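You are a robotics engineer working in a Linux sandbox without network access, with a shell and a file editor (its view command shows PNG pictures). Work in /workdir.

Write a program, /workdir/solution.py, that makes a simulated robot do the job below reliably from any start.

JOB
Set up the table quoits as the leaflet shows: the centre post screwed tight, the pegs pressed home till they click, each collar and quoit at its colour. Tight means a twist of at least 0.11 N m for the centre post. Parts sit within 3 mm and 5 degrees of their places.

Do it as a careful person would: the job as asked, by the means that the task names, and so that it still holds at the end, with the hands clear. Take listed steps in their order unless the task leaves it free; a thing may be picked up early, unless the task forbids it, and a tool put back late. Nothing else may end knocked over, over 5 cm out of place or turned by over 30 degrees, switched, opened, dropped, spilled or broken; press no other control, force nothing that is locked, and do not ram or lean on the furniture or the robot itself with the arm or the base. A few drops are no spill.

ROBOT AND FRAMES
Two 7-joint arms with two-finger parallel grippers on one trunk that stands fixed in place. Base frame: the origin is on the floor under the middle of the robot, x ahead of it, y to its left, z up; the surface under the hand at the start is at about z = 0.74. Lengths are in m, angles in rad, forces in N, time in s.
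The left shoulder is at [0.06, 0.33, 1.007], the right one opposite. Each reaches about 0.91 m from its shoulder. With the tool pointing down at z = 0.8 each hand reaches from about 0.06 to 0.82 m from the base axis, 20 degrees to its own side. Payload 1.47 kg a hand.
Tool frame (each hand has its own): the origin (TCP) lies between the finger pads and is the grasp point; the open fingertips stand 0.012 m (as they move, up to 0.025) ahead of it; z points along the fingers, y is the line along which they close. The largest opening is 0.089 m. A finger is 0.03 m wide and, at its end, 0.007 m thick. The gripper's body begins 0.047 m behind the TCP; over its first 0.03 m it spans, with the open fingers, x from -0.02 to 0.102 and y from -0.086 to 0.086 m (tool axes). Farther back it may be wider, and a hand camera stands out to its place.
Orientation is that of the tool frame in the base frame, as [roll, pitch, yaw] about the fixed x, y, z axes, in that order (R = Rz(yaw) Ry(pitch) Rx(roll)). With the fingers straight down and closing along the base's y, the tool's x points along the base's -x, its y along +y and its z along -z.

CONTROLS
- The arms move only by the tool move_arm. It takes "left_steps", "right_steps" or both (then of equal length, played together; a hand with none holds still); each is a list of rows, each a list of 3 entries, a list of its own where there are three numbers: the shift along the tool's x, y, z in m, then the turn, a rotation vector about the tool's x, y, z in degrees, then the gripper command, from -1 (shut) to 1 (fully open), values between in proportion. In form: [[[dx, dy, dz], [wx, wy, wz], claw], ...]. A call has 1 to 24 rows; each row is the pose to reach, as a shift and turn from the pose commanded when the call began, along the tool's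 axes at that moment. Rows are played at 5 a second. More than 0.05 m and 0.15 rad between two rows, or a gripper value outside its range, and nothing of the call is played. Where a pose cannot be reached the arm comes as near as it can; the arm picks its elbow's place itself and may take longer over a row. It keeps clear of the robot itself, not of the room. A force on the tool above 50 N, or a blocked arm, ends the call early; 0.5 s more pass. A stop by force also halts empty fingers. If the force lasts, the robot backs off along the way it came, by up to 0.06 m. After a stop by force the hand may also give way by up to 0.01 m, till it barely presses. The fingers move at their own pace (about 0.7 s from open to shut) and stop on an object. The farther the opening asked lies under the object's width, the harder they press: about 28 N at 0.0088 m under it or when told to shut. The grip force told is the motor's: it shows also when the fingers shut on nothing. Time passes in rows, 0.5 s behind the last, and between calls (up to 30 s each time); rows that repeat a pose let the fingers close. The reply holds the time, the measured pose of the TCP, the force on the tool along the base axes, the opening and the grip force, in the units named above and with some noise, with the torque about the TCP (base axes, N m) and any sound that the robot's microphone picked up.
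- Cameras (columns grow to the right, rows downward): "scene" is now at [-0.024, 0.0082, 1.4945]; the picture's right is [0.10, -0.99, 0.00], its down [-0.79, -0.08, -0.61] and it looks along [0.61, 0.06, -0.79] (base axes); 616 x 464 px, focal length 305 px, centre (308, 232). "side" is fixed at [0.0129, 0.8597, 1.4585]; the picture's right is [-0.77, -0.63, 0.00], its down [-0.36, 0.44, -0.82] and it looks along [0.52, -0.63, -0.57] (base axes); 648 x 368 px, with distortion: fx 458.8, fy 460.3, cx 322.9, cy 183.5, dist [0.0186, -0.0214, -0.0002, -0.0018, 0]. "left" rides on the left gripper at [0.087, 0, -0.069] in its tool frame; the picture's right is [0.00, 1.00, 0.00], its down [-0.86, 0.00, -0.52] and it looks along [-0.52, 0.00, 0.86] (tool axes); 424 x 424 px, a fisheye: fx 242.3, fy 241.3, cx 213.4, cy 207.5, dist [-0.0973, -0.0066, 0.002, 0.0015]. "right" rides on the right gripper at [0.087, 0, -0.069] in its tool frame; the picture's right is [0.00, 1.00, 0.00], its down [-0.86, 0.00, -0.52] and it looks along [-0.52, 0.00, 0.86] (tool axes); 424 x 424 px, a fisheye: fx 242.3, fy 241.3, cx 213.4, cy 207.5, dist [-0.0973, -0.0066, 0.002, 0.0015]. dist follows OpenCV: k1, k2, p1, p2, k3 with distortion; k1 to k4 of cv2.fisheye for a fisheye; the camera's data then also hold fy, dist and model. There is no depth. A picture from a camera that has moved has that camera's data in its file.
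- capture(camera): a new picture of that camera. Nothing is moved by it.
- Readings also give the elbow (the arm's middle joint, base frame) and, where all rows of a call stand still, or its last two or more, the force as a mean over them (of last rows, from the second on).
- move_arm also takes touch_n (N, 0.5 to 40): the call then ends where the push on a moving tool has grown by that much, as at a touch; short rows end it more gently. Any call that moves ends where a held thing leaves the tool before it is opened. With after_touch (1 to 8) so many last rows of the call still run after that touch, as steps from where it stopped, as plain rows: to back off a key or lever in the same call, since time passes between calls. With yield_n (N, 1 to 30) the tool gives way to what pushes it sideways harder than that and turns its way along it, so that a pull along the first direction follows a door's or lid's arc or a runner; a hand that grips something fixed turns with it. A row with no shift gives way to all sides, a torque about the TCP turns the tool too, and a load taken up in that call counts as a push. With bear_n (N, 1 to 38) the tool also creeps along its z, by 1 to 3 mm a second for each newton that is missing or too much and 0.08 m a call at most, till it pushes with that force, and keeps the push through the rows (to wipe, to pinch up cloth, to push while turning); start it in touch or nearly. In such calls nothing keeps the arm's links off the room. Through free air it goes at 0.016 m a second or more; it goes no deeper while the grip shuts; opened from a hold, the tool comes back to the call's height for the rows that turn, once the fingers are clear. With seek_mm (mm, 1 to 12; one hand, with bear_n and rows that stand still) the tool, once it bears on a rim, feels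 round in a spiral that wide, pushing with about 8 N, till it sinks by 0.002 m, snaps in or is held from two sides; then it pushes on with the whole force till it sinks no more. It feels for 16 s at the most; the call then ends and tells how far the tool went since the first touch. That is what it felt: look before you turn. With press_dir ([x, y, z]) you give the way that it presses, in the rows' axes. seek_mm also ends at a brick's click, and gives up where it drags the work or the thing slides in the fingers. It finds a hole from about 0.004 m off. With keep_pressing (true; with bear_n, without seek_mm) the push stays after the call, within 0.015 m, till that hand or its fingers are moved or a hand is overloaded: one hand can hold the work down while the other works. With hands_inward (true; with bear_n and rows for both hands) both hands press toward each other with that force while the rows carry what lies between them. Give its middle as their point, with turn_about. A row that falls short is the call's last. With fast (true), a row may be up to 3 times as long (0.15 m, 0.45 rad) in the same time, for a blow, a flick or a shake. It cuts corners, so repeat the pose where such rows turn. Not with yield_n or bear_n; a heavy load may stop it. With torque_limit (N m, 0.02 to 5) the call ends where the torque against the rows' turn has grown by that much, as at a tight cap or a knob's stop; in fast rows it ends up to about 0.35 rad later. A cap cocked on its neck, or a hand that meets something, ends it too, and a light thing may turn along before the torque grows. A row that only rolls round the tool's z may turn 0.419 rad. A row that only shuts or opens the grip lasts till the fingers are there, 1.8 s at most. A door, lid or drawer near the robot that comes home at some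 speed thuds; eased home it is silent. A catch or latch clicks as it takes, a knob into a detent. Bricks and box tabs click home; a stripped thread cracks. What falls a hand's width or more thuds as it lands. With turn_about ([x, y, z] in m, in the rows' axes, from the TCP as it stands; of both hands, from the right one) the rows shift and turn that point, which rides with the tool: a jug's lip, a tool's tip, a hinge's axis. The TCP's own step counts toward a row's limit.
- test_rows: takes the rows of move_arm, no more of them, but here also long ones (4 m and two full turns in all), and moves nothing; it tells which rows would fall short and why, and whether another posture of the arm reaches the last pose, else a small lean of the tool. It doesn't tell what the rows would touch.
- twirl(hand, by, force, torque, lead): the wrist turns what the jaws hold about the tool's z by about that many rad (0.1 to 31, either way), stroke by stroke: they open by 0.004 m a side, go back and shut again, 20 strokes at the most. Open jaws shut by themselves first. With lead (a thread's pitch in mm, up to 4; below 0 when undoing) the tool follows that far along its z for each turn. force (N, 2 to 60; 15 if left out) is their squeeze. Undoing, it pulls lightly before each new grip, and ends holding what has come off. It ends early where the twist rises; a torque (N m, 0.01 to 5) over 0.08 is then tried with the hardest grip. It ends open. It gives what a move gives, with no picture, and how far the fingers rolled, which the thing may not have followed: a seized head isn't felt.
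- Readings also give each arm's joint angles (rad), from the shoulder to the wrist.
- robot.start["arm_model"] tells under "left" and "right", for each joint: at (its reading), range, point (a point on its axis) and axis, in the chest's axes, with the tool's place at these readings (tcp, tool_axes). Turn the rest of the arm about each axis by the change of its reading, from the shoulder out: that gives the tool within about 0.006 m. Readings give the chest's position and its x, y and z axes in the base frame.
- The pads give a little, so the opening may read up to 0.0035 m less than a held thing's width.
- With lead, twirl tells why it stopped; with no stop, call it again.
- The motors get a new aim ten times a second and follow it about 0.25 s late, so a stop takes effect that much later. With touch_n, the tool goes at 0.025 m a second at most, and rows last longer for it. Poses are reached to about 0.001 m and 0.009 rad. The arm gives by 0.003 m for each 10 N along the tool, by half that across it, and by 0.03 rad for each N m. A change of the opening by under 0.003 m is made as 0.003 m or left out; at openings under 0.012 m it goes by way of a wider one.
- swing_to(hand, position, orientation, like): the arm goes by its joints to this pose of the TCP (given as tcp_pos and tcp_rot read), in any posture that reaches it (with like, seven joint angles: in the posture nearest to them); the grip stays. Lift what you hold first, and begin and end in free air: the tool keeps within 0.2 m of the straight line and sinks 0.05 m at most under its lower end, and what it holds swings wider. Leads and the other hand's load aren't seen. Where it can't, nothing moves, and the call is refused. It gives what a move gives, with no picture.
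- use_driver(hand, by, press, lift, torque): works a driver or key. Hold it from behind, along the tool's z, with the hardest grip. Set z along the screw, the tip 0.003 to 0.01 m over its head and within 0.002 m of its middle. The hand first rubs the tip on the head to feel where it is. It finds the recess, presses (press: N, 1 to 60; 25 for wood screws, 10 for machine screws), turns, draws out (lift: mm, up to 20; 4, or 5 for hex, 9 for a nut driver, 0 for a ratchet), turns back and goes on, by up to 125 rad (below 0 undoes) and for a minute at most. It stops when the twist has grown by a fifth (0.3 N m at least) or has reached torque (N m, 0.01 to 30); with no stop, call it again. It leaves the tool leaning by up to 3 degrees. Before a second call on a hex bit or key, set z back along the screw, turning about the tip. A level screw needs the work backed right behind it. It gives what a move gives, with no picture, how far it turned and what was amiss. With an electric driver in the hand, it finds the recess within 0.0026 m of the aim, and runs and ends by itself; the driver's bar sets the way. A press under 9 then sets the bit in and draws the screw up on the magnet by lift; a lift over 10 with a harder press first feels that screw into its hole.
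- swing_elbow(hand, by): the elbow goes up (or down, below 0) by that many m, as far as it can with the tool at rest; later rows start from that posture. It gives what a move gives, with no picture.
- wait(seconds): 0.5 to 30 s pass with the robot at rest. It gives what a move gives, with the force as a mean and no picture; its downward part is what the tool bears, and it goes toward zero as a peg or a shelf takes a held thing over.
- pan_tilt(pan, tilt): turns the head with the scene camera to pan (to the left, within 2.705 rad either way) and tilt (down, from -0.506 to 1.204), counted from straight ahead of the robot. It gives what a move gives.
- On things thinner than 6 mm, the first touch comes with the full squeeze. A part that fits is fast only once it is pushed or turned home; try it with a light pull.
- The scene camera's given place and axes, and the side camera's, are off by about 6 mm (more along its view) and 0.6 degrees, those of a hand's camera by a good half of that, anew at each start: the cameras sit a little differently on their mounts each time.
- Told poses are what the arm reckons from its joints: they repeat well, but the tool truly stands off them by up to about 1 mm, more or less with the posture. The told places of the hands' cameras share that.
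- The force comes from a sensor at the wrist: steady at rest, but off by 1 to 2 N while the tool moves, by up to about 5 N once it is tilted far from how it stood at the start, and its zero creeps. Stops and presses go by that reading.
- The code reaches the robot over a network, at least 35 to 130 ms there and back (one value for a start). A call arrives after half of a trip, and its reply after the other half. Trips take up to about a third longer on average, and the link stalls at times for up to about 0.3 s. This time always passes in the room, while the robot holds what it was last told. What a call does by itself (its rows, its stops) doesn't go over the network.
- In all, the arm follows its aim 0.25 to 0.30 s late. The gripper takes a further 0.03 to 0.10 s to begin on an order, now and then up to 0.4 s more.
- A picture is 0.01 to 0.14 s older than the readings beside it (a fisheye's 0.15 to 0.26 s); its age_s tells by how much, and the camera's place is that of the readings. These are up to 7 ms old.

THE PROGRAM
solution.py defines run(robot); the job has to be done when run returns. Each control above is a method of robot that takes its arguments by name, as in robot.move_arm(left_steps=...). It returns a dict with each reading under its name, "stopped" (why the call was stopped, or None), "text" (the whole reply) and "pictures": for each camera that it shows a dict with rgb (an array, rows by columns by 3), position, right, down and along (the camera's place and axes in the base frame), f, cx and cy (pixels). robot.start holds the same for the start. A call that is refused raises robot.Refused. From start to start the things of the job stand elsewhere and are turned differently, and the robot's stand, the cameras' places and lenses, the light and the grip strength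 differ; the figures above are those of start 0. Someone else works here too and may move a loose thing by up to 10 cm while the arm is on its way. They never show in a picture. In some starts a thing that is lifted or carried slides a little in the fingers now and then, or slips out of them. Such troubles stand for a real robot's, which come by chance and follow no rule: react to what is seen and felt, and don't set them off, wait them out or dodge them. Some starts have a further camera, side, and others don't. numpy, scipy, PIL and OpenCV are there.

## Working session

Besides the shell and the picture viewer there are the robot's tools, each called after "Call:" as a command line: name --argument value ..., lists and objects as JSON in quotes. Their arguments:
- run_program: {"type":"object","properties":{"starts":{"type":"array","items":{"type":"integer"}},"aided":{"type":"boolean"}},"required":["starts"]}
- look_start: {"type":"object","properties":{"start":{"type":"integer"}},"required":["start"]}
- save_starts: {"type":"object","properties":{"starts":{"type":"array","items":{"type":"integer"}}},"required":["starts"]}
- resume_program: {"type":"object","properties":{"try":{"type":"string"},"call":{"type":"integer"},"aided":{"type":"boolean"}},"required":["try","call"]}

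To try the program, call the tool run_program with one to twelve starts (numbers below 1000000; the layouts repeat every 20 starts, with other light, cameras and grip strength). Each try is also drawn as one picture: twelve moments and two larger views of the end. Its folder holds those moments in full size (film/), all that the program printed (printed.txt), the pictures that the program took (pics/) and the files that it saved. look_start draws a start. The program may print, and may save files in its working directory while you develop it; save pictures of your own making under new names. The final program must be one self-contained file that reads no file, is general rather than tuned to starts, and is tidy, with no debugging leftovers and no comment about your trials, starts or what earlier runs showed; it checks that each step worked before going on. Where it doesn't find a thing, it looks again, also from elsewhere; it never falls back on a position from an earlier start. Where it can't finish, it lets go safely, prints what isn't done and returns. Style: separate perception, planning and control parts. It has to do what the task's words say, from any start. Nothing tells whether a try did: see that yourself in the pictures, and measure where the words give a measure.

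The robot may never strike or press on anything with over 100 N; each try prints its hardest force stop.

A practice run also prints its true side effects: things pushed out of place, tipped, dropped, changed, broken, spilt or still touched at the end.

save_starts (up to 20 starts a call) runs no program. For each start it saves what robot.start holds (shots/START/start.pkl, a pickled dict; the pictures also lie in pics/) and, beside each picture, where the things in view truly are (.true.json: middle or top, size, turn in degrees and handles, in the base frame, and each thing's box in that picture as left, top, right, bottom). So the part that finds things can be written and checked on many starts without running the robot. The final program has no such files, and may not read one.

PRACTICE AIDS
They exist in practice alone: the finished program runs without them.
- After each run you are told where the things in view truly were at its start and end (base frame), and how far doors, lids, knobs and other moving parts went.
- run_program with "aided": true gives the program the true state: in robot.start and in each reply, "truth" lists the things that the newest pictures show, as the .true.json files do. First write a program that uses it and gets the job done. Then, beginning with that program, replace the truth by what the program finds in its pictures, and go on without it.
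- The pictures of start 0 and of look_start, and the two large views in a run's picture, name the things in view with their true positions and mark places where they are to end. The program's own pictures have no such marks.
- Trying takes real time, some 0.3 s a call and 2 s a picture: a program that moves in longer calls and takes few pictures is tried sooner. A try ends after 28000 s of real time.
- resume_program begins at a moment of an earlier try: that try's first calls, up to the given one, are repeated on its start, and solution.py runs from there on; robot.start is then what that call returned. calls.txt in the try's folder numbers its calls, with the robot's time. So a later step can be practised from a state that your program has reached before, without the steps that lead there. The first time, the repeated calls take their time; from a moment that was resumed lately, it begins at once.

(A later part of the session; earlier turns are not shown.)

```bash
cd /workdir && cat src/00_head.py src/10_shapes.py src/20_vision.py
```

```text
"""Set up the table quoits: cross, centre post, pegs, collars, quoits.

The file has four parts: perception (pictures to poses), planning (poses to
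grips and routes), control (grips and routes to robot calls) and the job.
Poses are 4 x 4 matrices in the base frame; units are m, rad and N.
"""
import collections
import contextlib
import itertools

import cv2
import numpy as np
from scipy.spatial.transform import Rotation

# ----------------------------------------------------------------------------
# The kit, the leaflet and the robot
# ----------------------------------------------------------------------------

TABLE = 0.74
TRAY = TABLE + 0.008
RACK = TRAY + 0.015
DECK = TABLE + 0.02                # top face of the cross
STUD_TOP = DECK + 0.014
TENON = 0.012
HOLE_PITCH = 0.09
TIGHT = 0.11

# The leaflet's view from above, in the frame of the cross: x to green, y to red.
SEATS = {"blue": (0.0, -HOLE_PITCH), "green": (HOLE_PITCH, 0.0), "yellow": (-HOLE_PITCH, 0.0),
         "red": (0.0, HOLE_PITCH), "white": (0.0, 0.0)}

HANDS = ("left", "right")
SHOULDER = {"left": np.array([0.06, 0.33, 1.007]), "right": np.array([0.06, -0.33, 1.007])}
FULL_OPENING = 0.0888
CAMERA_AT = np.array([0.087, 0.0, -0.069])
CAMERA_ALONG = np.array([-0.517, 0.0, 0.856])
CAMERA_TILT = 0.543                # at this tilt of the tool its camera looks straight down
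UP = np.array([0.0, 0.0, 1.0])


class Setback(Exception):
    """A step did not work; the text says what was seen or felt."""


def frame(position=(0, 0, 0), turn=(0, 0, 0)):
    pose = np.eye(4)
    pose[:3, :3] = Rotation.from_rotvec(turn).as_matrix()
    pose[:3, 3] = position
    return pose


def shifted(pose, by):
    return frame(by) @ pose


def apply(pose, points):
    return np.asarray(points) @ pose[:3, :3].T + pose[:3, 3]


def inverse(pose):
    return np.linalg.inv(pose)


def unit(vectors):
    return vectors / (np.linalg.norm(vectors, axis=-1, keepdims=True) + 1e-12)


def wrap(angle):
    return (angle + np.pi) % (2 * np.pi) - np.pi


def ramp(value, zero, one):
    return np.clip((value - zero) / (one - zero), 0, 1)


def yaw_of(pose):
    return np.arctan2(pose[1, 0], pose[0, 0])


def lean_of(pose):
    return np.arccos(np.clip(pose[2, 2], -1, 1))


def turn_between(a, b):
    """The shortest rotation vector that takes the direction a to b."""
    axis = np.cross(a, b)
    return unit(axis) * np.arctan2(np.linalg.norm(axis), np.dot(a, b))


def distance(a, b):
    return np.linalg.norm(a[:3, 3] - b[:3, 3])


def circle(radius, z=0.0, count=24):
    angle = np.linspace(0, 2 * np.pi, count, endpoint=False)
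    return np.column_stack([radius * np.cos(angle), radius * np.sin(angle), np.full(count, z)])


def grid(*axes):
    return np.array(list(itertools.product(*axes)), float)


def balls(centres, radius):
    return np.column_stack([centres, np.full(len(centres), radius)])


def carried(pose, spheres):
    return np.column_stack([apply(pose, spheres[:, :3]), spheres[:, 3]])


NO_SPHERES = np.zeros((0, 4))
ON_SIDE = frame(turn=(0, -np.pi / 2, 0))       # a round part that has fallen over, with its foot toward +x


def is_on_side(pose):
    return lean_of(pose) > 1.0


def fingertip(opening):
    """How far the fingertips stand ahead of the TCP; they swing on 55 mm links."""
    return np.sqrt(0.055 ** 2 - (opening / 2 - 0.0095) ** 2) - 0.0303


def hand_boxes(opening):
    """The hand as boxes (lowest corner, highest corner) in the tool frame; the camera is last."""
    half, tip = opening / 2, fingertip(opening)
    finger = [(0.015, half, half + 0.007, tip - 0.011, tip),
              (0.015, half, half + 0.013, tip - 0.040, tip - 0.010),
              (0.018, half, half + 0.022, tip - 0.056, tip - 0.036),
              (0.016, min(half, 0.014), half + 0.015, -0.05, min(tip - 0.045, -0.03)),
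              (0.008, half + 0.01, half + 0.035, tip - 0.066, tip - 0.044),
              (0.008, half + 0.02, min(half + 0.05, 0.086), tip - 0.095, tip - 0.058)]
    boxes = [[(-x, min(side * y0, side * y1), z0), (x, max(side * y0, side * y1), z1)]
             for x, y0, y1, z0, z1 in finger for side in (1, -1)]
    boxes += [[(-0.024, -0.05, -0.10), (0.033, 0.05, -0.047)],
              [(-0.038, -0.05, -0.19), (0.038, 0.05, -0.10)],
              [(-0.056, -0.018, -0.124), (-0.024, 0.018, -0.081)],
              [(-0.07, -0.06, -0.30), (0.05, 0.06, -0.17)],
              [(0.036, -0.008, -0.13), (0.09, 0.008, -0.088)],
              [(0.078, -0.015, -0.102), (0.113, 0.015, -0.066)]]
    return np.array(boxes)


# ----------------------------------------------------------------------------
# Perception: the shapes of the parts
# ----------------------------------------------------------------------------
# A shape gives the edges that an eye at some place sees of it, as a list of
# (colour on the inner side, points, tangents, outward directions); spheres that
# fill it; and a stencil of (colour, weight, points) to find it by from above.

def outline(vertices, eye, spacing):
    """Points, tangents and outward directions on the outline of a convex solid."""
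    axis = unit(np.clip(eye, vertices.min(0), vertices.max(0)) - eye)
    across = unit(np.cross(axis, (0.31, 0.57, 0.76)))
    rays = vertices - eye
    flat = rays @ np.column_stack([across, np.cross(axis, across)]) / np.maximum(rays @ axis, 1e-6)[:, None]
    corners = vertices[cv2.convexHull(flat.astype(np.float32), returnPoints=False).ravel()]
    sides = np.roll(corners, -1, axis=0) - corners
    ends = np.cumsum(np.linalg.norm(sides, axis=1))
    along = np.arange(spacing / 2, ends[-1], spacing)
    which = np.searchsorted(ends, along)
    tangents = unit(sides[which])
    points = corners[which] + sides[which] - tangents * (ends[which] - along)[:, None]
    return points, tangents, points - vertices.mean(0)


def rim(colour, radius, centre, outward, count):
    spokes = circle(1.0, count=count)
    return colour, centre + radius * spokes, np.cross(UP, spokes), outward * spokes


def chosen(colour, edge, keep):
    return (colour, *(values[keep] for values in edge))


def turned_edges(edges, pose, eye):
    return [(colour, apply(pose, points), tangents @ pose[:3, :3].T, outward @ pose[:3, :3].T)
            for colour, points, tangents, outward in edges(apply(inverse(pose), eye))]


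class Bar:
    """A cross bar about its middle, with the first colour at its +x end."""
    half = np.array([0.128, 0.018, 0.01])
    paint_from = 0.106
    width = 0.036
    height = 0.02
    yaws = np.radians(np.arange(0, 360, 4))

    def __init__(self, front, back, holes):
        self.ends = ((front, 1), (back, -1))
        self.holes = holes
        self.spheres = balls(grid(np.linspace(-0.124, 0.124, 36), np.linspace(-0.014, 0.014, 5), [0.006]), 0.004)
        along = np.r_[-0.1:-0.025:0.008, 0.028:0.101:0.008]
        self.stencil = [("wood", 0.5, grid(along, (-0.012, 0, 0.012))),
                        ("wood", -0.4, grid(along, (-0.032, 0.032)))]
        self.stencil += [(colour, 0.25, grid(side * np.array([0.111, 0.117, 0.123]), (-0.012, 0, 0.012)))
                         for colour, side in self.ends]

    def edges(self, eye):
        edge = outline(grid(*zip(-self.half, self.half)), eye, 0.003)
        x = edge[0][:, 0]
        found = [chosen("wood", edge, (abs(x) > 0.026) & (abs(x) < self.paint_from - 0.004))]
        for colour, side in self.ends:
            found.append(chosen(colour, edge, side * x > self.paint_from + 0.003))
            line = grid([side * self.paint_from], np.linspace(-0.014, 0.014, 8), [self.half[2]])
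            found.append((colour, line, np.tile((0, 1.0, 0), (8, 1)), np.tile((-side, 0, 0.0), (8, 1))))
        return found + [rim("light", radius, (x, 0, self.half[2]), -1, 16) for x, radius in self.holes]


class Cross:
    """Both bars joined, in the frame of the upper one."""
    height = Bar.height
    yaws = Bar.yaws
    lower_in_upper = frame(turn=(0, 0, -np.pi / 2))

    def __init__(self, lower, upper):
        self.bars = [(lower, self.lower_in_upper)] + ([(upper, np.eye(4))] if upper else [])
        self.spheres = np.vstack([carried(pose, bar.spheres) for bar, pose in self.bars])
        self.stencil = [(colour, weight / len(self.bars), points @ pose[:2, :2].T)
                        for bar, pose in self.bars for colour, weight, points in bar.stencil]

    def edges(self, eye):
        return [edge for bar, pose in self.bars for edge in turned_edges(bar.edges, pose, eye)]


class Stick:
    """A peg or the post about its middle, with its tapered end at +z."""
    colour = "round wood"

    def __init__(self, radius, height, taper, tenon):
        self.width, self.height, self.tenon = 2 * radius, height, tenon
        top, foot = height / 2, -height / 2
        self.shoulder = foot + tenon
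        self.shaft = np.vstack([circle(radius, foot + tenon), circle(radius, top - taper),
                                circle(radius - 0.001, top - 0.43 * taper), circle(radius - 0.0033, top)])
        self.tip = np.vstack([circle(0.0038, foot), circle(0.0048, foot + 0.0015), circle(0.0048, foot + tenon)])
        self.spheres = balls(grid([0], [0], np.linspace(foot + radius, top - radius, 12)), radius)

    def edges(self, eye):
        """Those of the shaft; the tenon of an upright peg is mostly in a hole."""
        shaft = outline(self.shaft, eye, 0.0015)
        return [chosen(self.colour, shaft, (shaft[0][:, 2] > self.shoulder + 0.001) | (not self.tenon))]

    def tenon_edges(self, eye):
        tip = outline(self.tip, eye, 0.001)
        to_shoulder = (self.shoulder - eye[2]) / (tip[0][:, 2:] - eye[2] + 1e-9)
        clear = np.linalg.norm((eye + to_shoulder * (tip[0] - eye))[:, :2], axis=1) > self.width / 2 + 0.001
        return [chosen(self.colour, tip, clear & (tip[0][:, 2] < self.shoulder - 0.001))]


class Collar:
    width = 0.0285
    height = 0.013
    tenon = 0.0
    yaws = (0.0,)

    def __init__(self, colour):
        self.colour = colour
        self.bore = 0.0095 if colour == "white" else 0.0076
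        outer, top = self.width / 2, self.height / 2
        self.body = np.vstack([circle(radius, side * z, 36) for side in (1, -1)
                               for radius, z in ((outer, top - 0.0015), (outer - 0.0012, top))])
        self.spheres = balls(np.vstack([circle(0.0105, z, 12) for z in (-0.0025, 0.0025)]), 0.004)
        self.stencil = [(colour, 1.0, circle(0.0115)[:, :2]), (colour, -1.0, circle(0.023)[:, :2])]

    def edges(self, eye):
        top = np.array([0, 0, np.sign(eye[2]) * (self.height / 2 - 0.0005)])
        bore = rim("light", self.bore, top, -1, 24)
        if self.colour == "white":
            return [rim("white", self.width / 2 - 0.0002, top, 1, 48), bore]
        return [(self.colour, *outline(self.body, eye, 0.002)), bore]


class Quoit:
    radius = 0.024
    rope = 0.0053
    width = 2 * (radius + rope)
    height = 0.011
    yaws = (0.0,)

    def __init__(self, colour):
        self.colour = colour
        self.spheres = balls(circle(self.radius, count=24), self.height / 2)
        self.stencil = [(colour, 1.0, circle(self.radius, count=48)[:, :2]),
                        (colour, -0.5, circle(0.012)[:, :2]), (colour, -0.5, circle(0.037, count=48)[:, :2])]

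    def edges(self, eye):
        core = circle(self.radius, count=60)
        tangents = unit(np.cross(UP, core))
        sideways = unit(np.cross(tangents, core - eye))
        return [(self.colour, core + side * self.rope * sideways, tangents, side * sideways) for side in (1, -1)]


class Fallen:
    """A stick or a collar on its side, in a level frame whose x points to its foot."""
    yaws = np.radians(np.arange(0, 180, 6))

    def __init__(self, upright):
        self.upright = upright
        self.width = self.height = upright.width
        self.spheres = carried(ON_SIDE, upright.spheres)
        along = np.linspace(-0.38, 0.38, 13) * upright.height
        back = grid(along, np.array([-0.25, 0, 0.25]) * self.width)
        flanks = np.array([-1, 1]) * self.width / 2
        ends = np.array([-1, 1]) * (upright.height / 2 + 0.007)
        # Wood on wood shows only as a bright ridge between two shadows.
        self.stencil = [(upright.colour, 0.5, back), (upright.colour, -0.3, grid(along, 1.7 * flanks)),
                        (upright.colour, -0.2, grid(ends, [0])), ("light", 1.0, back), ("light", -1.0, grid(along, 1.2 * flanks))]

    def edges(self, eye):
        tenon = turned_edges(self.upright.tenon_edges, ON_SIDE, eye) if self.upright is PEG else []
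        return turned_edges(self.upright.edges, ON_SIDE, eye) + tenon


PEG_HOLES = [(HOLE_PITCH, 0.005), (-HOLE_PITCH, 0.005)]
LOWER_BAR = Bar("blue", "red", PEG_HOLES)
UPPER_BAR = Bar("green", "yellow", PEG_HOLES + [(0.0, 0.0036)])
POST = Stick(0.009, 0.084, 0.009, 0.0)
PEG = Stick(0.007, 0.074, 0.005, TENON)


# ----------------------------------------------------------------------------
# Perception: pictures, edge fitting and search
# ----------------------------------------------------------------------------

TABLE_COLOUR = np.array([0.85, 1.0, 0.88], np.float32)
# colour: (middle hue, hue range with full score, with no score, saturation with no score, with full score)
HUES = {"wood": (30, 11, 16, 0.16, 0.32), "round wood": (40, 20, 38, 0.12, 0.24), "table": (135, 45, 70, 0.05, 0.1),
        "yellow": (48, 15, 20, 0.3, 0.5), "red": (-8, 17, 26, 0.25, 0.45),
        "green": (138, 28, 45, 0.24, 0.42), "blue": (222, 20, 35, 0.25, 0.45)}
PAINTS = ("yellow", "red", "green", "blue")


class Camera:
    """What is learnt about a hand camera: how it sits on its mount, and its colour cast."""

    def __init__(self):
        self.mount = np.eye(4)
        self.table_colour = None

    def balance(self, rgb):
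        """The picture scaled so that the table top has its standard colour."""
        pixels = cv2.blur(rgb, (5, 5))[20:290:3, 60:364:3].reshape(-1, 3)
        pixels = pixels[pixels.mean(1) > 35]
        chroma = pixels / pixels.sum(1, keepdims=True)
        if self.table_colour is None:
            greenness = np.where(np.ptp(chroma, axis=1) < 0.11, chroma[:, 1], 0)
            low, high = np.percentile(greenness, (78, 95))
            self.table_colour = np.median(pixels[(greenness >= low) & (greenness <= high)], axis=0)
        for _ in range(3):
            near = np.linalg.norm((chroma - self.table_colour / self.table_colour.sum()) * (1, 2, 1), axis=1) < 0.025
            if near.mean() > 0.05:
                self.table_colour = np.median(pixels[near], axis=0)
        return rgb * (TABLE_COLOUR / self.table_colour)


class View:
    """A picture of a hand camera, with the hand's pose and opening at the time."""

    def __init__(self, picture, camera, tool, opening):
        self.camera, self.tool, self.opening = camera, tool, opening
        self.told = frame(picture["position"])
        axes = np.column_stack([picture["right"], picture["down"], picture["along"]])
        self.told[:3, :3] = Rotation.from_matrix(axes).as_matrix()
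< truncated lines 365-388 >
...= (points - eye) @ self.tool[:3, :3] + 1e-12
        for low, high in hand_boxes(self.opening)[:13]:
            a, b = (low - 0.0012 - origin) / rays, (high + 0.0012 - origin) / rays
            enter, leave = np.minimum(a, b).max(1), np.maximum(a, b).min(1)
            seen &= ~((enter < leave) & (enter < 1) & (leave > 0))
        if len(spheres):
            centres = spheres[:, :3] - eye
            along = unit(points - eye) @ centres.T
            hit = (centres ** 2).sum(1) - along ** 2 < (spheres[:, 3] + 0.001) ** 2
            seen &= ~(hit & (along > 0) & (along < np.linalg.norm(points - eye, axis=1)[:, None] - 0.002)).any(1)
        return seen

    def score(self, colour):
        """How much each pixel is of that colour, from 0 to about 1."""
        if colour not in self.scores:
            self.scores[colour] = self._score(colour).astype(np.float32)
        return self.scores[colour]

    def _score(self, colour):
        hue, saturation, value = np.moveaxis(self.hsv, 2, 0)
        if colour == "light":
            return np.log(value + 0.05)
        if colour == "grey":
            return ramp(saturation, 0.3, 0.18) * (1 - self.score("table"))
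        if colour == "white":
            return self.score("grey") * ramp(value, 0.75, 1.1)
        if colour == "white edge":
            return 1.7 * self.score("grey") * np.clip(np.log(value / 0.35 + 1e-6), 0, 1.5)
        middle, full, none, pale, vivid = HUES[colour]
        score = ramp(abs((hue - middle + 180) % 360 - 180), none, full) * ramp(saturation, pale, vivid)
        if colour == "table":
            score = score * ramp(saturation, 0.42, 0.3)
        elif colour == "yellow":
            # In shade yellow takes on the hue of wood, but grows more vivid.
            score = score * ramp(hue + 40 * saturation, 61, 66)
        elif "wood" in colour:
            score = score * (1 - self.score("yellow") * ramp(saturation, 0.5, 0.62))
        return score * (ramp(value, 0.2, 0.35) if colour == "blue" else ramp(value, 0.08, 0.16))


def sample(image, pixels):
    pixels = pixels.astype(np.float32)
    return cv2.remap(image, pixels[..., 0], pixels[..., 1], cv2.INTER_LINEAR)


class Edges:
    """Where one view shows a shape's edges, sought within reach pixels of where they are expected."""

    def __init__(self, view, shape, pose, reach, spheres):
        self.view = view
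        groups = shape.edges(apply(inverse(pose), view.pose[:3, 3]))
        colours = np.concatenate([[group[0]] * len(group[1]) for group in groups])
        points, tangents, outward = (np.vstack([group[i] for group in groups]) for i in (1, 2, 3))
        seen = view.sees(apply(pose, points), spheres)
        self.expected = int(seen.sum())
        colours, points, tangents, outward = colours[seen], points[seen], tangents[seen], outward[seen]
        pixels = view.project(apply(pose, points))
        normals = unit(view.project(apply(pose, points + 1e-4 * tangents)) - pixels) @ np.array([[0, 1], [-1, 0]])
        away = view.project(apply(pose, points + 1e-4 * unit(outward))) - pixels
        normals *= np.sign((away * normals).sum(1, keepdims=True))
        offsets, found = self._search(colours, pixels, normals, reach) if self.expected else (np.zeros(0), seen[seen])
        self.points, self.normals = points[found], normals[found]
        self.targets = (pixels + offsets[:, None] * normals)[found]

    def _search(self, colours, pixels, normals, reach):
        steps = np.arange(-reach - 4, reach + 4.01, 0.5)
        lines = pixels[:, None] + steps[:, None] * normals[:, None]
        profile = np.zeros(lines.shape[:2], np.float32)
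        for colour in set(colours):
            profile[colours == colour] = sample(self.view.score("white edge" if colour == "white" else colour), lines[colours == colour])
        fall = cv2.filter2D(profile, -1, np.array([[1, 1, 1, 1, 0.5, 0, -0.5, -1, -1, -1, -1]]) / 4.5)
        rgb = sample(self.view.rgb, lines)
        # Gloss hides the colour of round wood, so there any sharp change counts too.
        change = cv2.filter2D(np.log(rgb + 0.1), -1, np.array([[1, 1, 1, 0, -1, -1, -1]]) / 3)
        change = np.minimum(np.linalg.norm(change, axis=2), 0.4) * (colours == "round wood")[:, None]
        strength = (0.7 * fall + 1.5 * change) * (abs(steps) <= reach)
        best = np.clip(np.argmax(strength * (1 - 0.3 * (steps / reach) ** 2), axis=1), 8, len(steps) - 9)
        rows = np.arange(len(best))
        window = rgb[rows[:, None], best[:, None] + np.arange(-5, 6)]
        # The edge of a painted part is where its colour ends, however dark its side is.
        window = window / (window.sum(2, keepdims=True) + 0.15) ** (0.7 * np.isin(colours, PAINTS))[:, None, None]
        contrast = window[:, :2].mean(1) - window[:, -2:].mean(1)
        slope = np.maximum(((window[:, :-2] - window[:, 2:]) * contrast[:, None]).sum(2), 0) ** 3 + 1e-15
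        return steps[best] + slope @ np.arange(-2, 2.01, 0.5) / slope.sum(1), strength[rows, best] > 0.21

    def errors(self, pose, camera=None):
        return ((self.view.project(apply(pose, self.points), camera) - self.targets) * self.normals).sum(1)


def solve(errors, start, spread, scale):
    """Robust least squares of pixel errors; each unknown is held to zero within its spread."""
    x, spread = np.array(start, float), np.asarray(spread, float)
    for _ in range(4):
        now = errors(x)
        jacobian = np.column_stack([(errors(x + step) - now) / 1e-6 for step in 1e-6 * np.eye(len(x))]) * spread
        weights = 1 / (1 + (now / scale) ** 2) ** 2
        normal = (jacobian.T * weights) @ jacobian + np.eye(len(x))
        x -= spread * np.linalg.solve(normal, (jacobian.T * weights) @ now + x / spread)
    return x


class Fit:
    """The pose near a guess at which a shape's edges match the views.

    spread tells how far the guess may be off along and about its own axes.
    A seventh unknown takes up the blur that makes a thing look fatter or thinner.
    match is the share of the edge points in sight that the views confirm;
    merit is less where it took much blur, as with a thing of another thickness.
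    """

    def __init__(self, shape, guess, views, spread, spheres=NO_SPHERES, reach=8):
        x = np.zeros(7)
        spread = np.r_[np.maximum(spread, 1e-6), 0.2]

        def pose(x):
            return guess @ frame(x[:3], x[3:6])

        def errors(x):
            return np.concatenate([e.errors(pose(x)) for e in edges]) + x[6]

        for width in (reach, 0.7 * reach, 0.45 * reach, 2.5, 2):
            width = max(2, round(width))
            edges = [Edges(view, shape, pose(x), width, spheres) for view in views]
            x = solve(errors, x, spread, 0.6 * width)
        self.pose, self.views = pose(x), views
        self.confirmed = int((abs(errors(x)) < 1.3).sum())
        self.expected = sum(e.expected for e in edges)
        self.match = self.confirmed / max(self.expected, 25)
        self.merit = self.match - 0.25 * abs(x[6])


def colour_share(ring, pose, views, spheres):
    """How much of the top of a ring at some pose has its colour in the views."""
    colour, _, points = ring.stencil[0]
    points = apply(pose, np.column_stack([points, np.full(len(points), ring.height / 2 - 0.002)]))
    scores = [sample(view.score("grey" if colour == "white" else colour), view.project(points)[None])[0, view.sees(points, spheres)]
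              for view in views]
    return sum(score.sum() for score in scores) / max(sum(len(score) for score in scores), 1)


def flat(shift, turn=0.0, height=0.0, lean=0.0):
    """The spread of a guess for a thing that lies or stands."""
    return np.array([shift, shift, height, lean, lean, turn])


def calibrate(views, shape, guess):
    """Find how a camera sits on its mount from views of one level thing; gives the thing's pose and the match."""
    camera = views[0].camera
    start = camera.mount
    spread = np.r_[[0.003] * 3, [0.007] * 3, 0.02, 0.02, 0.1, [0.0003] * 3 * len(views)]

    def pose(x):
        return guess @ frame((x[6], x[7], 0), (0, 0, x[8]))

    def errors(x):
        mount = start @ frame(x[:3], x[3:6])
        return np.concatenate([e.errors(pose(x), shifted(e.view.told @ mount, slip))
                               for e, slip in zip(edges, x[9:].reshape(-1, 3))])

    x = np.zeros(len(spread))
    own = [Fit(shape, guess, [view], flat(0.01, 0.05, 0.004, 0.01), reach=14).pose for view in views]
    for reach, scale in ((3, 30.0), (3, 3.0), (3, 1.0)):
        edges = [Edges(view, shape, near, reach, NO_SPHERES) for view, near in zip(views, own)]
        x = solve(errors, x, spread, scale)
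    match = (abs(errors(x)) < 1.2).sum() / max(sum(e.expected for e in edges), 1)
    return start @ frame(x[:3], x[3:6]), pose(x), match


class Plan:
    """The table as the views show it from straight above."""
    cell = 0.0025
    corner = np.array([0.30, -0.80])
    size = (280, 680)

    def __init__(self, views):
        self.views = views
        self.cells = np.stack(np.indices(self.size), axis=-1) * self.cell + self.corner
        self.lookups = {}
        self.bare = self.score("table", TABLE) > 0.5
        top = self.filled(np.vstack(self.patches(self.bare, 0.03, bridge=0.02) or [self.cells.reshape(-1, 2)]))
        grey = (self.score("grey", TRAY) > 0.5) & top
        # The leaflet stands up, so in the table's plane it seems to reach far back.
        self.leaflet = next((patch for patch in self.patches(grey, 0.012) if patch[:, 0].max() > 0.95), None)
        self.field = top if self.leaflet is None else top & ~self.filled(self.leaflet, 0.003)
        self.trays = self.patches(grey & self.field, 0.02, bridge=0.06)
        self.field &= np.any([np.linalg.norm(self.cells - shoulder[:2], axis=-1) < 0.88 for shoulder in SHOULDER.values()], axis=0)

    @classmethod
    def index(cls, points):
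        cells = np.round((np.asarray(points)[:, :2] - cls.corner) / cls.cell).astype(int)
        return tuple(np.clip(cells, 0, np.array(cls.size) - 1).T)

    def _lookup(self, z):
        if z not in self.lookups:
            points = np.dstack([self.cells, np.full(self.size, z)])
            coarse = points[::2, ::2]
            self.lookups[z] = []
            for view in self.views:
                rays = coarse.reshape(-1, 3) - view.pose[:3, 3]
                weight = view.sees(coarse.reshape(-1, 3)) * (unit(rays)[:, 2] < -0.5) / (rays ** 2).sum(1) ** 2
                weight = weight.reshape(coarse.shape[:2]).repeat(2, 0).repeat(2, 1).astype(np.float32)
                self.lookups[z].append((view.project(points), weight))
        return self.lookups[z]

    def layers(self, colour, z):
        """For each view: the colour's score at that height, and how well the view shows each cell."""
        return [(sample(view.score(colour), pixels), weight) for view, (pixels, weight) in zip(self.views, self._lookup(z))]

    def score(self, colour, z):
        layers = self.layers(colour, z)
        return sum(score * weight for score, weight in layers) / (sum(weight for _, weight in layers) + 1e-6)

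    def filled(self, points, margin=0.0):
        """The cells within a margin of the convex hull of some points."""
        cells = np.round((points - self.corner) / self.cell).astype(np.int32)[:, ::-1]
        mask = cv2.fillConvexPoly(np.zeros(self.size, np.uint8), cv2.convexHull(cells.copy()), 1)
        return cv2.distanceTransform(1 - mask, cv2.DIST_L2, 3) * self.cell <= margin

    def near(self, points, margin):
        """The cells within a margin of any of some points."""
        far = np.ones(self.size, np.uint8)
        far[self.index(points)] = 0
        return cv2.distanceTransform(far, cv2.DIST_L2, 5) * self.cell <= margin

    def peaks(self, score, least, count, apart):
        score = score * self.field
        for _ in range(count):
            cell = np.unravel_index(np.argmax(score), score.shape)
            if score[cell] < least:
                return
            yield cell
            score[np.linalg.norm(self.cells - self.cells[cell], axis=-1) < apart] = -1

    def lying(self, shape, count=4, floor=TRAY, within=True, before=None):
        """Likely poses of a thing that lies flat, the best first; what an earlier plan shows too counts less."""
        z = floor + 0.009
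        colours = {colour for colour, _, _ in shape.stencil}
        scores = {colour: self.score(colour, z) - (0.7 * before.score(colour, z) if before else 0) for colour in colours}
        radius = int(max(np.linalg.norm(points, axis=1).max() for _, _, points in shape.stencil) / self.cell) + 2
        best, best_yaw = np.full(self.size, -1.0), np.zeros(self.size)
        for yaw in shape.yaws:
            kernels = {colour: np.zeros((2 * radius + 1,) * 2, np.float32) for colour in scores}
            for colour, weight, points in shape.stencil:
                cells = np.round(points @ frame(turn=yaw * UP)[:2, :2].T / self.cell).astype(int) + radius
                np.add.at(kernels[colour], tuple(cells.T), weight / len(points))
            total = sum(cv2.filter2D(scores[colour], -1, kernels[colour], borderType=cv2.BORDER_CONSTANT) for colour in scores)
            best_yaw[total > best] = yaw
            best = np.maximum(best, total)
        best = cv2.GaussianBlur(best, (0, 0), 0.8) * within
        return [frame((*self.cells[cell], floor + shape.height / 2 - 0.002), best_yaw[cell] * UP)
                for cell in self.peaks(best, 0.2, count, 0.025)]

    def standing(self, within, count=10):
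        """Likely places of upright sticks: wood at every height in every view, and none round the tip."""
        layers = [layer for z in (RACK + 0.02, RACK + 0.04, RACK + 0.056) for layer in self.layers("round wood", z)]
        seen = sum((weight > 0).astype(np.float32) for _, weight in layers)
        doubt = sum((1 - score) * (weight > 0) for score, weight in layers) / np.maximum(seen, 1)
        ring = cv2.circle(np.zeros((13, 13), np.float32), (6, 6), 6, 1)
        free = np.max([cv2.filter2D((1 - score) * (weight > 0), -1, ring / ring.sum()) * score
                       for score, weight in layers[-len(self.views):]], axis=0)
        likely = cv2.GaussianBlur(np.exp(-8 * doubt) * free ** 2 * (seen >= 6), (0, 0), 1.0)
        return [self.cells[cell] for cell in self.peaks(likely * within, 0.05, count, 0.022)]

    def patches(self, mask, least_area, bridge=0.0):
        """The cells of each large patch of a mask, as points, with gaps up to bridge closed."""
        mask = cv2.morphologyEx(mask.astype(np.uint8), cv2.MORPH_OPEN, np.ones((5, 5), np.uint8))
        mask = cv2.morphologyEx(mask, cv2.MORPH_CLOSE, np.ones((int(bridge / self.cell) | 1,) * 2, np.uint8))
        count, labels, stats, _ = cv2.connectedComponentsWithStats(mask)
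        order = sorted(range(1, count), key=lambda i: -stats[i, cv2.CC_STAT_AREA])
        return [self.cells[labels == i] for i in order if stats[i, cv2.CC_STAT_AREA] * self.cell ** 2 > least_area]
```

```bash
cd /workdir && sed -n 40,72p src/20_vision.py; cat src/30_scene.py
```

```text
    def __init__(self, picture, camera, tool, opening):
        self.camera, self.tool, self.opening = camera, tool, opening
        self.told = frame(picture["position"])
        axes = np.column_stack([picture["right"], picture["down"], picture["along"]])
        self.told[:3, :3] = Rotation.from_matrix(axes).as_matrix()
        self.focal = np.array([picture["f"], picture.get("fy", picture["f"])])
        self.centre = np.array([picture["cx"], picture["cy"]])
        self.distortion = np.r_[np.asarray(picture["dist"])[::-1], 1.0]
        self.rgb = camera.balance(np.asarray(picture["rgb"], np.float32))
        self.hsv = cv2.cvtColor(cv2.GaussianBlur(self.rgb, (0, 0), 0.7), cv2.COLOR_RGB2HSV)
        self.scores = {}

    @property
    def pose(self):
        return self.told @ self.camera.mount

    def project(self, points, pose=None):
        local = apply(inverse(self.pose if pose is None else pose), points)
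        radius = np.linalg.norm(local[..., :2], axis=-1, keepdims=True) + 1e-12
        angle = np.minimum(np.arctan2(radius, local[..., 2:]), 1.5)
        return self.centre + self.focal * local[..., :2] / radius * angle * np.polyval(self.distortion, angle ** 2)

    def sees(self, points, spheres=NO_SPHERES):
        """Which points are in the picture and hidden neither by the hand nor by the spheres."""
        pixels = self.project(points)
        seen = (np.linalg.norm(pixels - self.centre, axis=1) < 222) & (abs(pixels - 212) < 205).all(1)
        eye = self.pose[:3, 3]
        origin = apply(inverse(self.tool), eye)
        rays = (points - eye) @ self.tool[:3, :3] + 1e-12
        for low, high in hand_boxes(self.opening)[:13]:
            a, b = (low - 0.0012 - origin) / rays, (high + 0.0012 - origin) / rays
            enter, leave = np.minimum(a, b).max(1), np.maximum(a, b).min(1)
            seen &= ~((enter < leave) & (enter < 1) & (leave > 0))

# ----------------------------------------------------------------------------
# Perception: what is where
# ----------------------------------------------------------------------------

class Part:
    """A part of the kit, with its seat in the frame of the cross and the part that must be there before it."""

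    def __init__(self, name, shape, seat=None, base=None):
        self.name, self.shape, self.seat, self.base = name, shape, seat, base
        self.pose = None
        self.held = False
        self.seated = False
        self.fast = False          # screwed tight or pressed home
        self.placings = 0
        self.views = []            # the views that show it where it now is
        self.missed = []           # the hand's poses at grasps that failed

    @property
    def spheres(self):
        return carried(self.pose, self.shape.spheres)


def on_deck(colour, shape, sunk=0.0):
    return frame((*SEATS[colour], Bar.height / 2 + shape.height / 2 - sunk))


class Scene:
    def __init__(self):
        self.cross = Part("lower bar", Cross(LOWER_BAR, None))
        self.upper = Part("upper bar", UPPER_BAR, np.eye(4))
        self.post = Part("centre post", POST, on_deck("white", POST), self.upper)
        self.pegs = [Part("peg for " + colour, PEG, on_deck(colour, PEG, TENON), self.post) for colour in list(SEATS)[:4]]
        self.collars = [Part(colour + " collar", Collar(colour), on_deck(colour, Collar), stick)
                        for colour, stick in zip(SEATS, [*self.pegs, self.post])]
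        self.quoits = [Part(colour + " quoit", Quoit(colour), on_deck(colour, Quoit), collar)
                       for colour, collar in zip(SEATS, self.collars)]
        self.parts = [self.upper, self.post, *self.pegs, *self.collars, *self.quoits]
        self.leaflet = NO_SPHERES
        self.rack = NO_SPHERES
        self.trays = np.zeros(Plan.size, bool)
        self.bare = np.zeros(Plan.size, bool)
        self.first_views = []      # the table before anything was moved
        self.mirages = []          # the poses from which a part could not be fetched

    def loose(self, parts=None):
        return [part for part in parts or self.parts if not part.seated and not part.held]

    def target(self, part):
        return self.cross.pose @ part.seat

    def spheres(self, *left_out):
        """Everything known that stands on the table or is held, but for the parts named."""
        parts = [part for part in [self.cross, *self.parts] if part.pose is not None and part not in left_out]
        return np.vstack([self.leaflet, self.rack] + [part.spheres for part in parts])

    def hiding(self, *left_out):
        """The spheres that may hide a thing from a camera above the table."""
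        return self.spheres(*left_out)[len(self.leaflet):]

    def floor(self, points):
        return np.where(self.trays[Plan.index(points)], TRAY, TABLE)

    def is_bare(self, points):
        return self.bare[Plan.index(points)].all()

    def move_cross(self, pose):
        self.cross.pose = shifted(pose, (DECK - Bar.height / 2 - pose[2, 3]) * UP)
        for part in self.parts:
            if part.seated:
                part.pose = self.target(part)

    def book(self, part, seated):
        """Note that a part is at its seat, or that it is not."""
        if seated or part.seated:
            part.pose, part.views = self.target(part) if seated else None, []
        part.seated = seated
        self.cross.shape = Cross(LOWER_BAR, UPPER_BAR if self.upper.seated else None)

    def read_surroundings(self, plan):
        """Map the trays, the bare table top and the leaflet."""
        self.bare = plan.bare
        self.trays = np.zeros(Plan.size, bool)
        for patch in plan.trays:
            self.trays |= plan.filled(cv2.boxPoints(cv2.minAreaRect(patch.astype(np.float32))), 0.009)
        if plan.leaflet is not None:
            hull = cv2.convexHull(plan.leaflet.astype(np.float32))[:, 0]
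            corners = np.column_stack([hull, np.full(len(hull), TABLE)])
            # Its foot is the line of support, facing the robot, along which the outline runs longest.
            feet = []
            for yaw in np.radians(np.arange(-35, 36)):
                local = apply(frame(turn=-yaw * UP), corners)
                front = local[local[:, 0] < local[:, 0].min() + 0.012]
                feet.append((np.ptp(front[:, 1]) - 5 * np.ptp(front[:, 0]), yaw, front))
            _, yaw, front = max(feet, key=lambda foot: foot[0])
            sheet = grid([0], front[:, 1].mean() + np.arange(-0.23, 0.24, 0.02), np.arange(0, 0.3, 0.02))
            sheet[:, 0] = 0.3 * sheet[:, 2] + front[:, 0].min() + 0.012
            self.leaflet = balls(apply(frame(TABLE * UP, yaw * UP), sheet), 0.012)

    def track_cross(self, views, reach=8):
        """Update the cross from views that show it about where it was."""
        spheres = self.hiding(self.cross, *[self.upper] * self.upper.seated)
        fit = Fit(self.cross.shape, self.cross.pose, views, flat(0.01, 0.05, 0.0003), spheres, reach)
        if fit.match < 0.5 or fit.confirmed < 40:
            return False
        self.move_cross(fit.pose)
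        return True

    def find_cross(self, plan):
        known = self.cross.pose
        for guess in plan.lying(self.cross.shape):
            self.move_cross(guess)
            if self.track_cross(nearest_views(plan.views, guess, 1), reach=10):
                return True
        self.cross.pose = known
        if known is not None:
            self.move_cross(known)
        return False

    def check_seat(self, part, views, slack=0.0):
        """Book a part as at its seat or not, if the views tell. One that lies just beside it keeps its pose."""
        ring = isinstance(part.shape, (Collar, Quoit))
        if isinstance(part.shape, Stick):
            spread, aside, above = flat(0.002, 0, 0.005, 0.05), 0.0045, TENON
        elif isinstance(part.shape, Bar):
            spread, aside, above = flat(0.003, 0.02, 0.003, 0.04), 0.003, 0.003
        else:
            # A quoit has play round its collar; it is laid again while there is hope of doing better.
            limit = min(0.003, 0.0017 + 0.0004 * part.placings) if isinstance(part.shape, Quoit) else 0.003
            spread, aside, above = flat(0.004), limit, 0.003
        target, spheres = self.target(part), self.hiding(part, self.cross, self.upper)
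        fit = Fit(part.shape, target, views, spread, spheres, 7)
        off = (fit.pose - target)[:3, 3]
        if fit.expected < 25:
            return
        # Wood shows poorly on wood, so it takes clear evidence to change the belief about a stick.
        needed = 0.65 if isinstance(part.shape, Stick) and not part.seated else 0.47
        if fit.match > needed or ring and fit.match > 0.3 and colour_share(part.shape, fit.pose, views, spheres) > 0.85:
            self.book(part, bool(np.hypot(*off[:2]) < aside + slack and abs(off[2]) < above + slack and lean_of(fit.pose) < 0.14))
            if isinstance(part.shape, Quoit) and not part.seated:
                part.pose, part.views = fit.pose, views
        elif not ring or colour_share(part.shape, target, views, spheres) < 0.6:
            self.book(part, False)

    def review(self, views, slack=0.0):
        """Check which parts are at their seats. What has been made fast or built upon stays there."""
        for part in self.parts:
            settled = part.fast or any(other.seated for other in self.parts if other.base is part)
            if not part.held and not settled and (part.base is None or part.base.seated):
                self.check_seat(part, nearest_views(views, self.target(part), 3), slack)

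    def _fit_lying(self, shape, guess, views, spheres, reach):
        long = isinstance(shape, (Bar, Fallen))
        spread = np.array([0.01, 0.01, 0.005, 0.15, 0.04, 0.05]) if isinstance(shape, Bar) else \
            np.array([0.008, 0.008, 0.005, 0, 0.1, 0.2]) if long else flat(0.008, 0, 0.005, 0.15)
        fit = Fit(shape, guess, views, spread, spheres, reach)
        if lean_of(fit.pose) > 0.2 and lean_of(guess) > 0.1:
            return fit
        # Most things lie level; clear of a tray's edge it takes strong evidence to think otherwise.
        floors = self.floor(carried(fit.pose, shape.spheres))
        underside = fit.pose[2, 3] - shape.height / 2
        even = np.ptp(floors) == 0 and underside < TRAY + 0.007
        height = floors[0] if even else min((TABLE, TRAY, DECK, RACK), key=lambda floor: abs(floor - underside))
        level = frame((*fit.pose[:2, 3], height + shape.height / 2), yaw_of(fit.pose) * UP)
        lying = Fit(shape, level, views, flat(0.008, spread[5]), spheres, 4)
        return lying if lying.match > fit.match - (0.15 if even else 0.04) else fit

    def fit_loose(self, part, guess, views, reach=8):
        """Fit a loose part; None where the views do not bear it out."""
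        spheres = self.hiding(part)
        if is_on_side(guess):
            fits = [self._fit_lying(Fallen(part.shape), guess @ inverse(ON_SIDE) @ frame(turn=yaw * UP), views, spheres, reach)
                    for yaw in ((0, np.pi) if isinstance(part.shape, Stick) else (0,))]
            fit = max(fits, key=lambda fit: fit.match)
            fit.pose = fit.pose @ ON_SIDE
        elif isinstance(part.shape, Stick):
            fit = Fit(part.shape, guess, views, flat(0.008, 0, 0.0005, 0.004), spheres, reach)
        else:
            fit = self._fit_lying(part.shape, guess, views, spheres, reach)
        plausible = TABLE < fit.pose[2, 3] < DECK + 0.04 and abs(lean_of(fit.pose) - lean_of(guess)) < 0.8
        # Against its rack a peg shows little more than its top, which will do if it is just where expected.
        confirmed = isinstance(part.shape, Stick) and not is_on_side(guess) and distance(fit.pose, guess) < 0.004
        return fit if plausible and fit.match >= (0.25 if confirmed else 0.5) else None

    def trust(self, fit):
        """The merit of a fit, less for each time that a part could not be fetched from there."""
        return fit.merit - 0.12 * sum(distance(fit.pose, pose) < 0.02 for pose in self.mirages)

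    def best_fit(self, part, guesses, views):
        """The most trusted fit from some guesses, or the first that is good enough."""
        best = None
        for guess in guesses:
            fit = self.fit_loose(part, guess, nearest_views(views, guess, 4 if isinstance(part.shape, Stick) else 2), 9)
            if fit and not is_buried(carried(fit.pose, part.shape.spheres), self.cross.spheres):
                best = max(best or fit, fit, key=self.trust)
                if self.trust(best) > 0.7:
                    break
        return best

    def track(self, part, view):
        """Update a loose part from a new view; False where it is no longer about where it was."""
        alone = self.fit_loose(part, part.pose, [view])
        if alone is None:
            return False
        joint = self.fit_loose(part, alone.pose, nearest_views(part.views, part.pose, 2) + [view], reach=4)
        agreed = joint and distance(joint.pose, alone.pose) < 0.004 and joint.match > 0.8 * alone.match
        part.pose, part.views = (joint.pose, joint.views) if agreed else (alone.pose, alone.views)
        return True

    def find_flat(self, part, plan):
        """Find a bar or a ring that lies flat."""
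        fit = self.best_fit(part, plan.lying(part.shape, 6), plan.views)
        if fit and fit.merit > 0.45:
            part.pose, part.views = fit.pose, fit.views

    def find_fallen(self, part, plan):
        """Find a stick or a collar on its side. Rims and trims look alike, but they show in the first views too."""
        shape, before, found = Fallen(part.shape), Plan(self.first_views), []
        guesses = plan.lying(shape, 10, TABLE + 0.002, ~plan.near(self.cross.spheres, 0.008), before)
        guesses += plan.lying(shape, 10, DECK, plan.near(self.cross.spheres, 0.004), before)
        for guess in guesses:
            fit = self.fit_loose(part, guess @ ON_SIDE, nearest_views(plan.views, guess, 3), 9)
            if fit and not is_buried(carried(fit.pose, part.shape.spheres), self.hiding(part)):
                earlier = Fit(shape, fit.pose @ inverse(ON_SIDE), nearest_views(before.views, guess, 3), flat(0.002, 0.02), reach=3)
                fit.merit -= 0.3 * earlier.match
                if fit.merit > 0.42:
                    found.append(fit)
        if found:
            fit = max(found, key=self.trust)
            part.pose, part.views = fit.pose, fit.views

    def find_standing(self, plan):
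        """Find the sticks that stand off the cross; the nearest peg gets the first seat."""
        wanted = self.loose([self.post, *self.pegs])
        found = []
        for place in plan.standing(~plan.near(self.cross.spheres, 0.025)):
            for shape, part in {part.shape: part for part in wanted}.items():
                guess = frame((*place, (RACK - TENON if shape is PEG else self.floor([place])[0]) + shape.height / 2))
                fit = self.best_fit(part, [guess] + [shifted(guess, by) for by in circle(0.005, count=4)], plan.views)
                if fit and (fit.merit > 0.6 or self.trust(fit) > 0.5):
                    found.append((shape, fit))
        kept = []
        for shape, fit in sorted(found, key=lambda entry: -self.trust(entry[1])):
            room = sum(part.shape is shape for part in wanted) - sum(kind is shape for kind, _ in kept)
            if room and all(distance(fit.pose, other.pose) > 0.02 for _, other in kept):
                kept.append((shape, fit))
        for shape, fit in sorted(kept, key=lambda entry: distance(entry[1].pose, self.cross.pose)):
            part = next(part for part in wanted if part.shape is shape and part.pose is None)
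            part.pose, part.views = fit.pose, fit.views
        row = np.array([fit.pose[:3, 3] for shape, fit in kept if shape is PEG])
        if len(row) == len(self.pegs):
            along = np.linalg.svd(row - row.mean(0))[2][0]
            rack = frame((*row.mean(0)[:2], RACK - 0.004), np.arctan2(along[1], along[0]) * UP)
            self.rack = carried(rack, balls(grid(np.linspace(-0.096, 0.096, 28), np.linspace(-0.011, 0.011, 4), [0]), 0.004))

    def find_parts(self, plan):
        """Forget where the loose parts were, and find them anew."""
        for part in self.loose():
            part.pose, part.views = None, []
        if self.loose([self.post, *self.pegs]):
            self.find_standing(plan)
        for part in self.loose([self.upper, *self.collars, *self.quoits]):
            self.find_flat(part, plan)
        for part in self.loose([self.post, *self.pegs, *self.collars]):
            if part.pose is None and self.first_views:
                self.find_fallen(part, plan)
        self.first_views = self.first_views or list(plan.views)


def is_buried(own, others):
    """Whether a thing would lie inside or under others; all are given as spheres."""
    inside = np.linalg.norm(own[:, None, :2] - others[:, :2], axis=2) < others[:, 3] + 0.004
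    return (inside & (own[:, 2:3] < others[:, 2] + others[:, 3] + 0.004)).any(1).mean() > 0.3


def nearest_views(views, pose, count):
    """The views that show a place best."""
    points = pose[:3, 3] + circle(0.02, count=8)
    return sorted(views, key=lambda view: distance(view.pose, pose) / (view.sees(points).mean() + 0.01))[:count]
```

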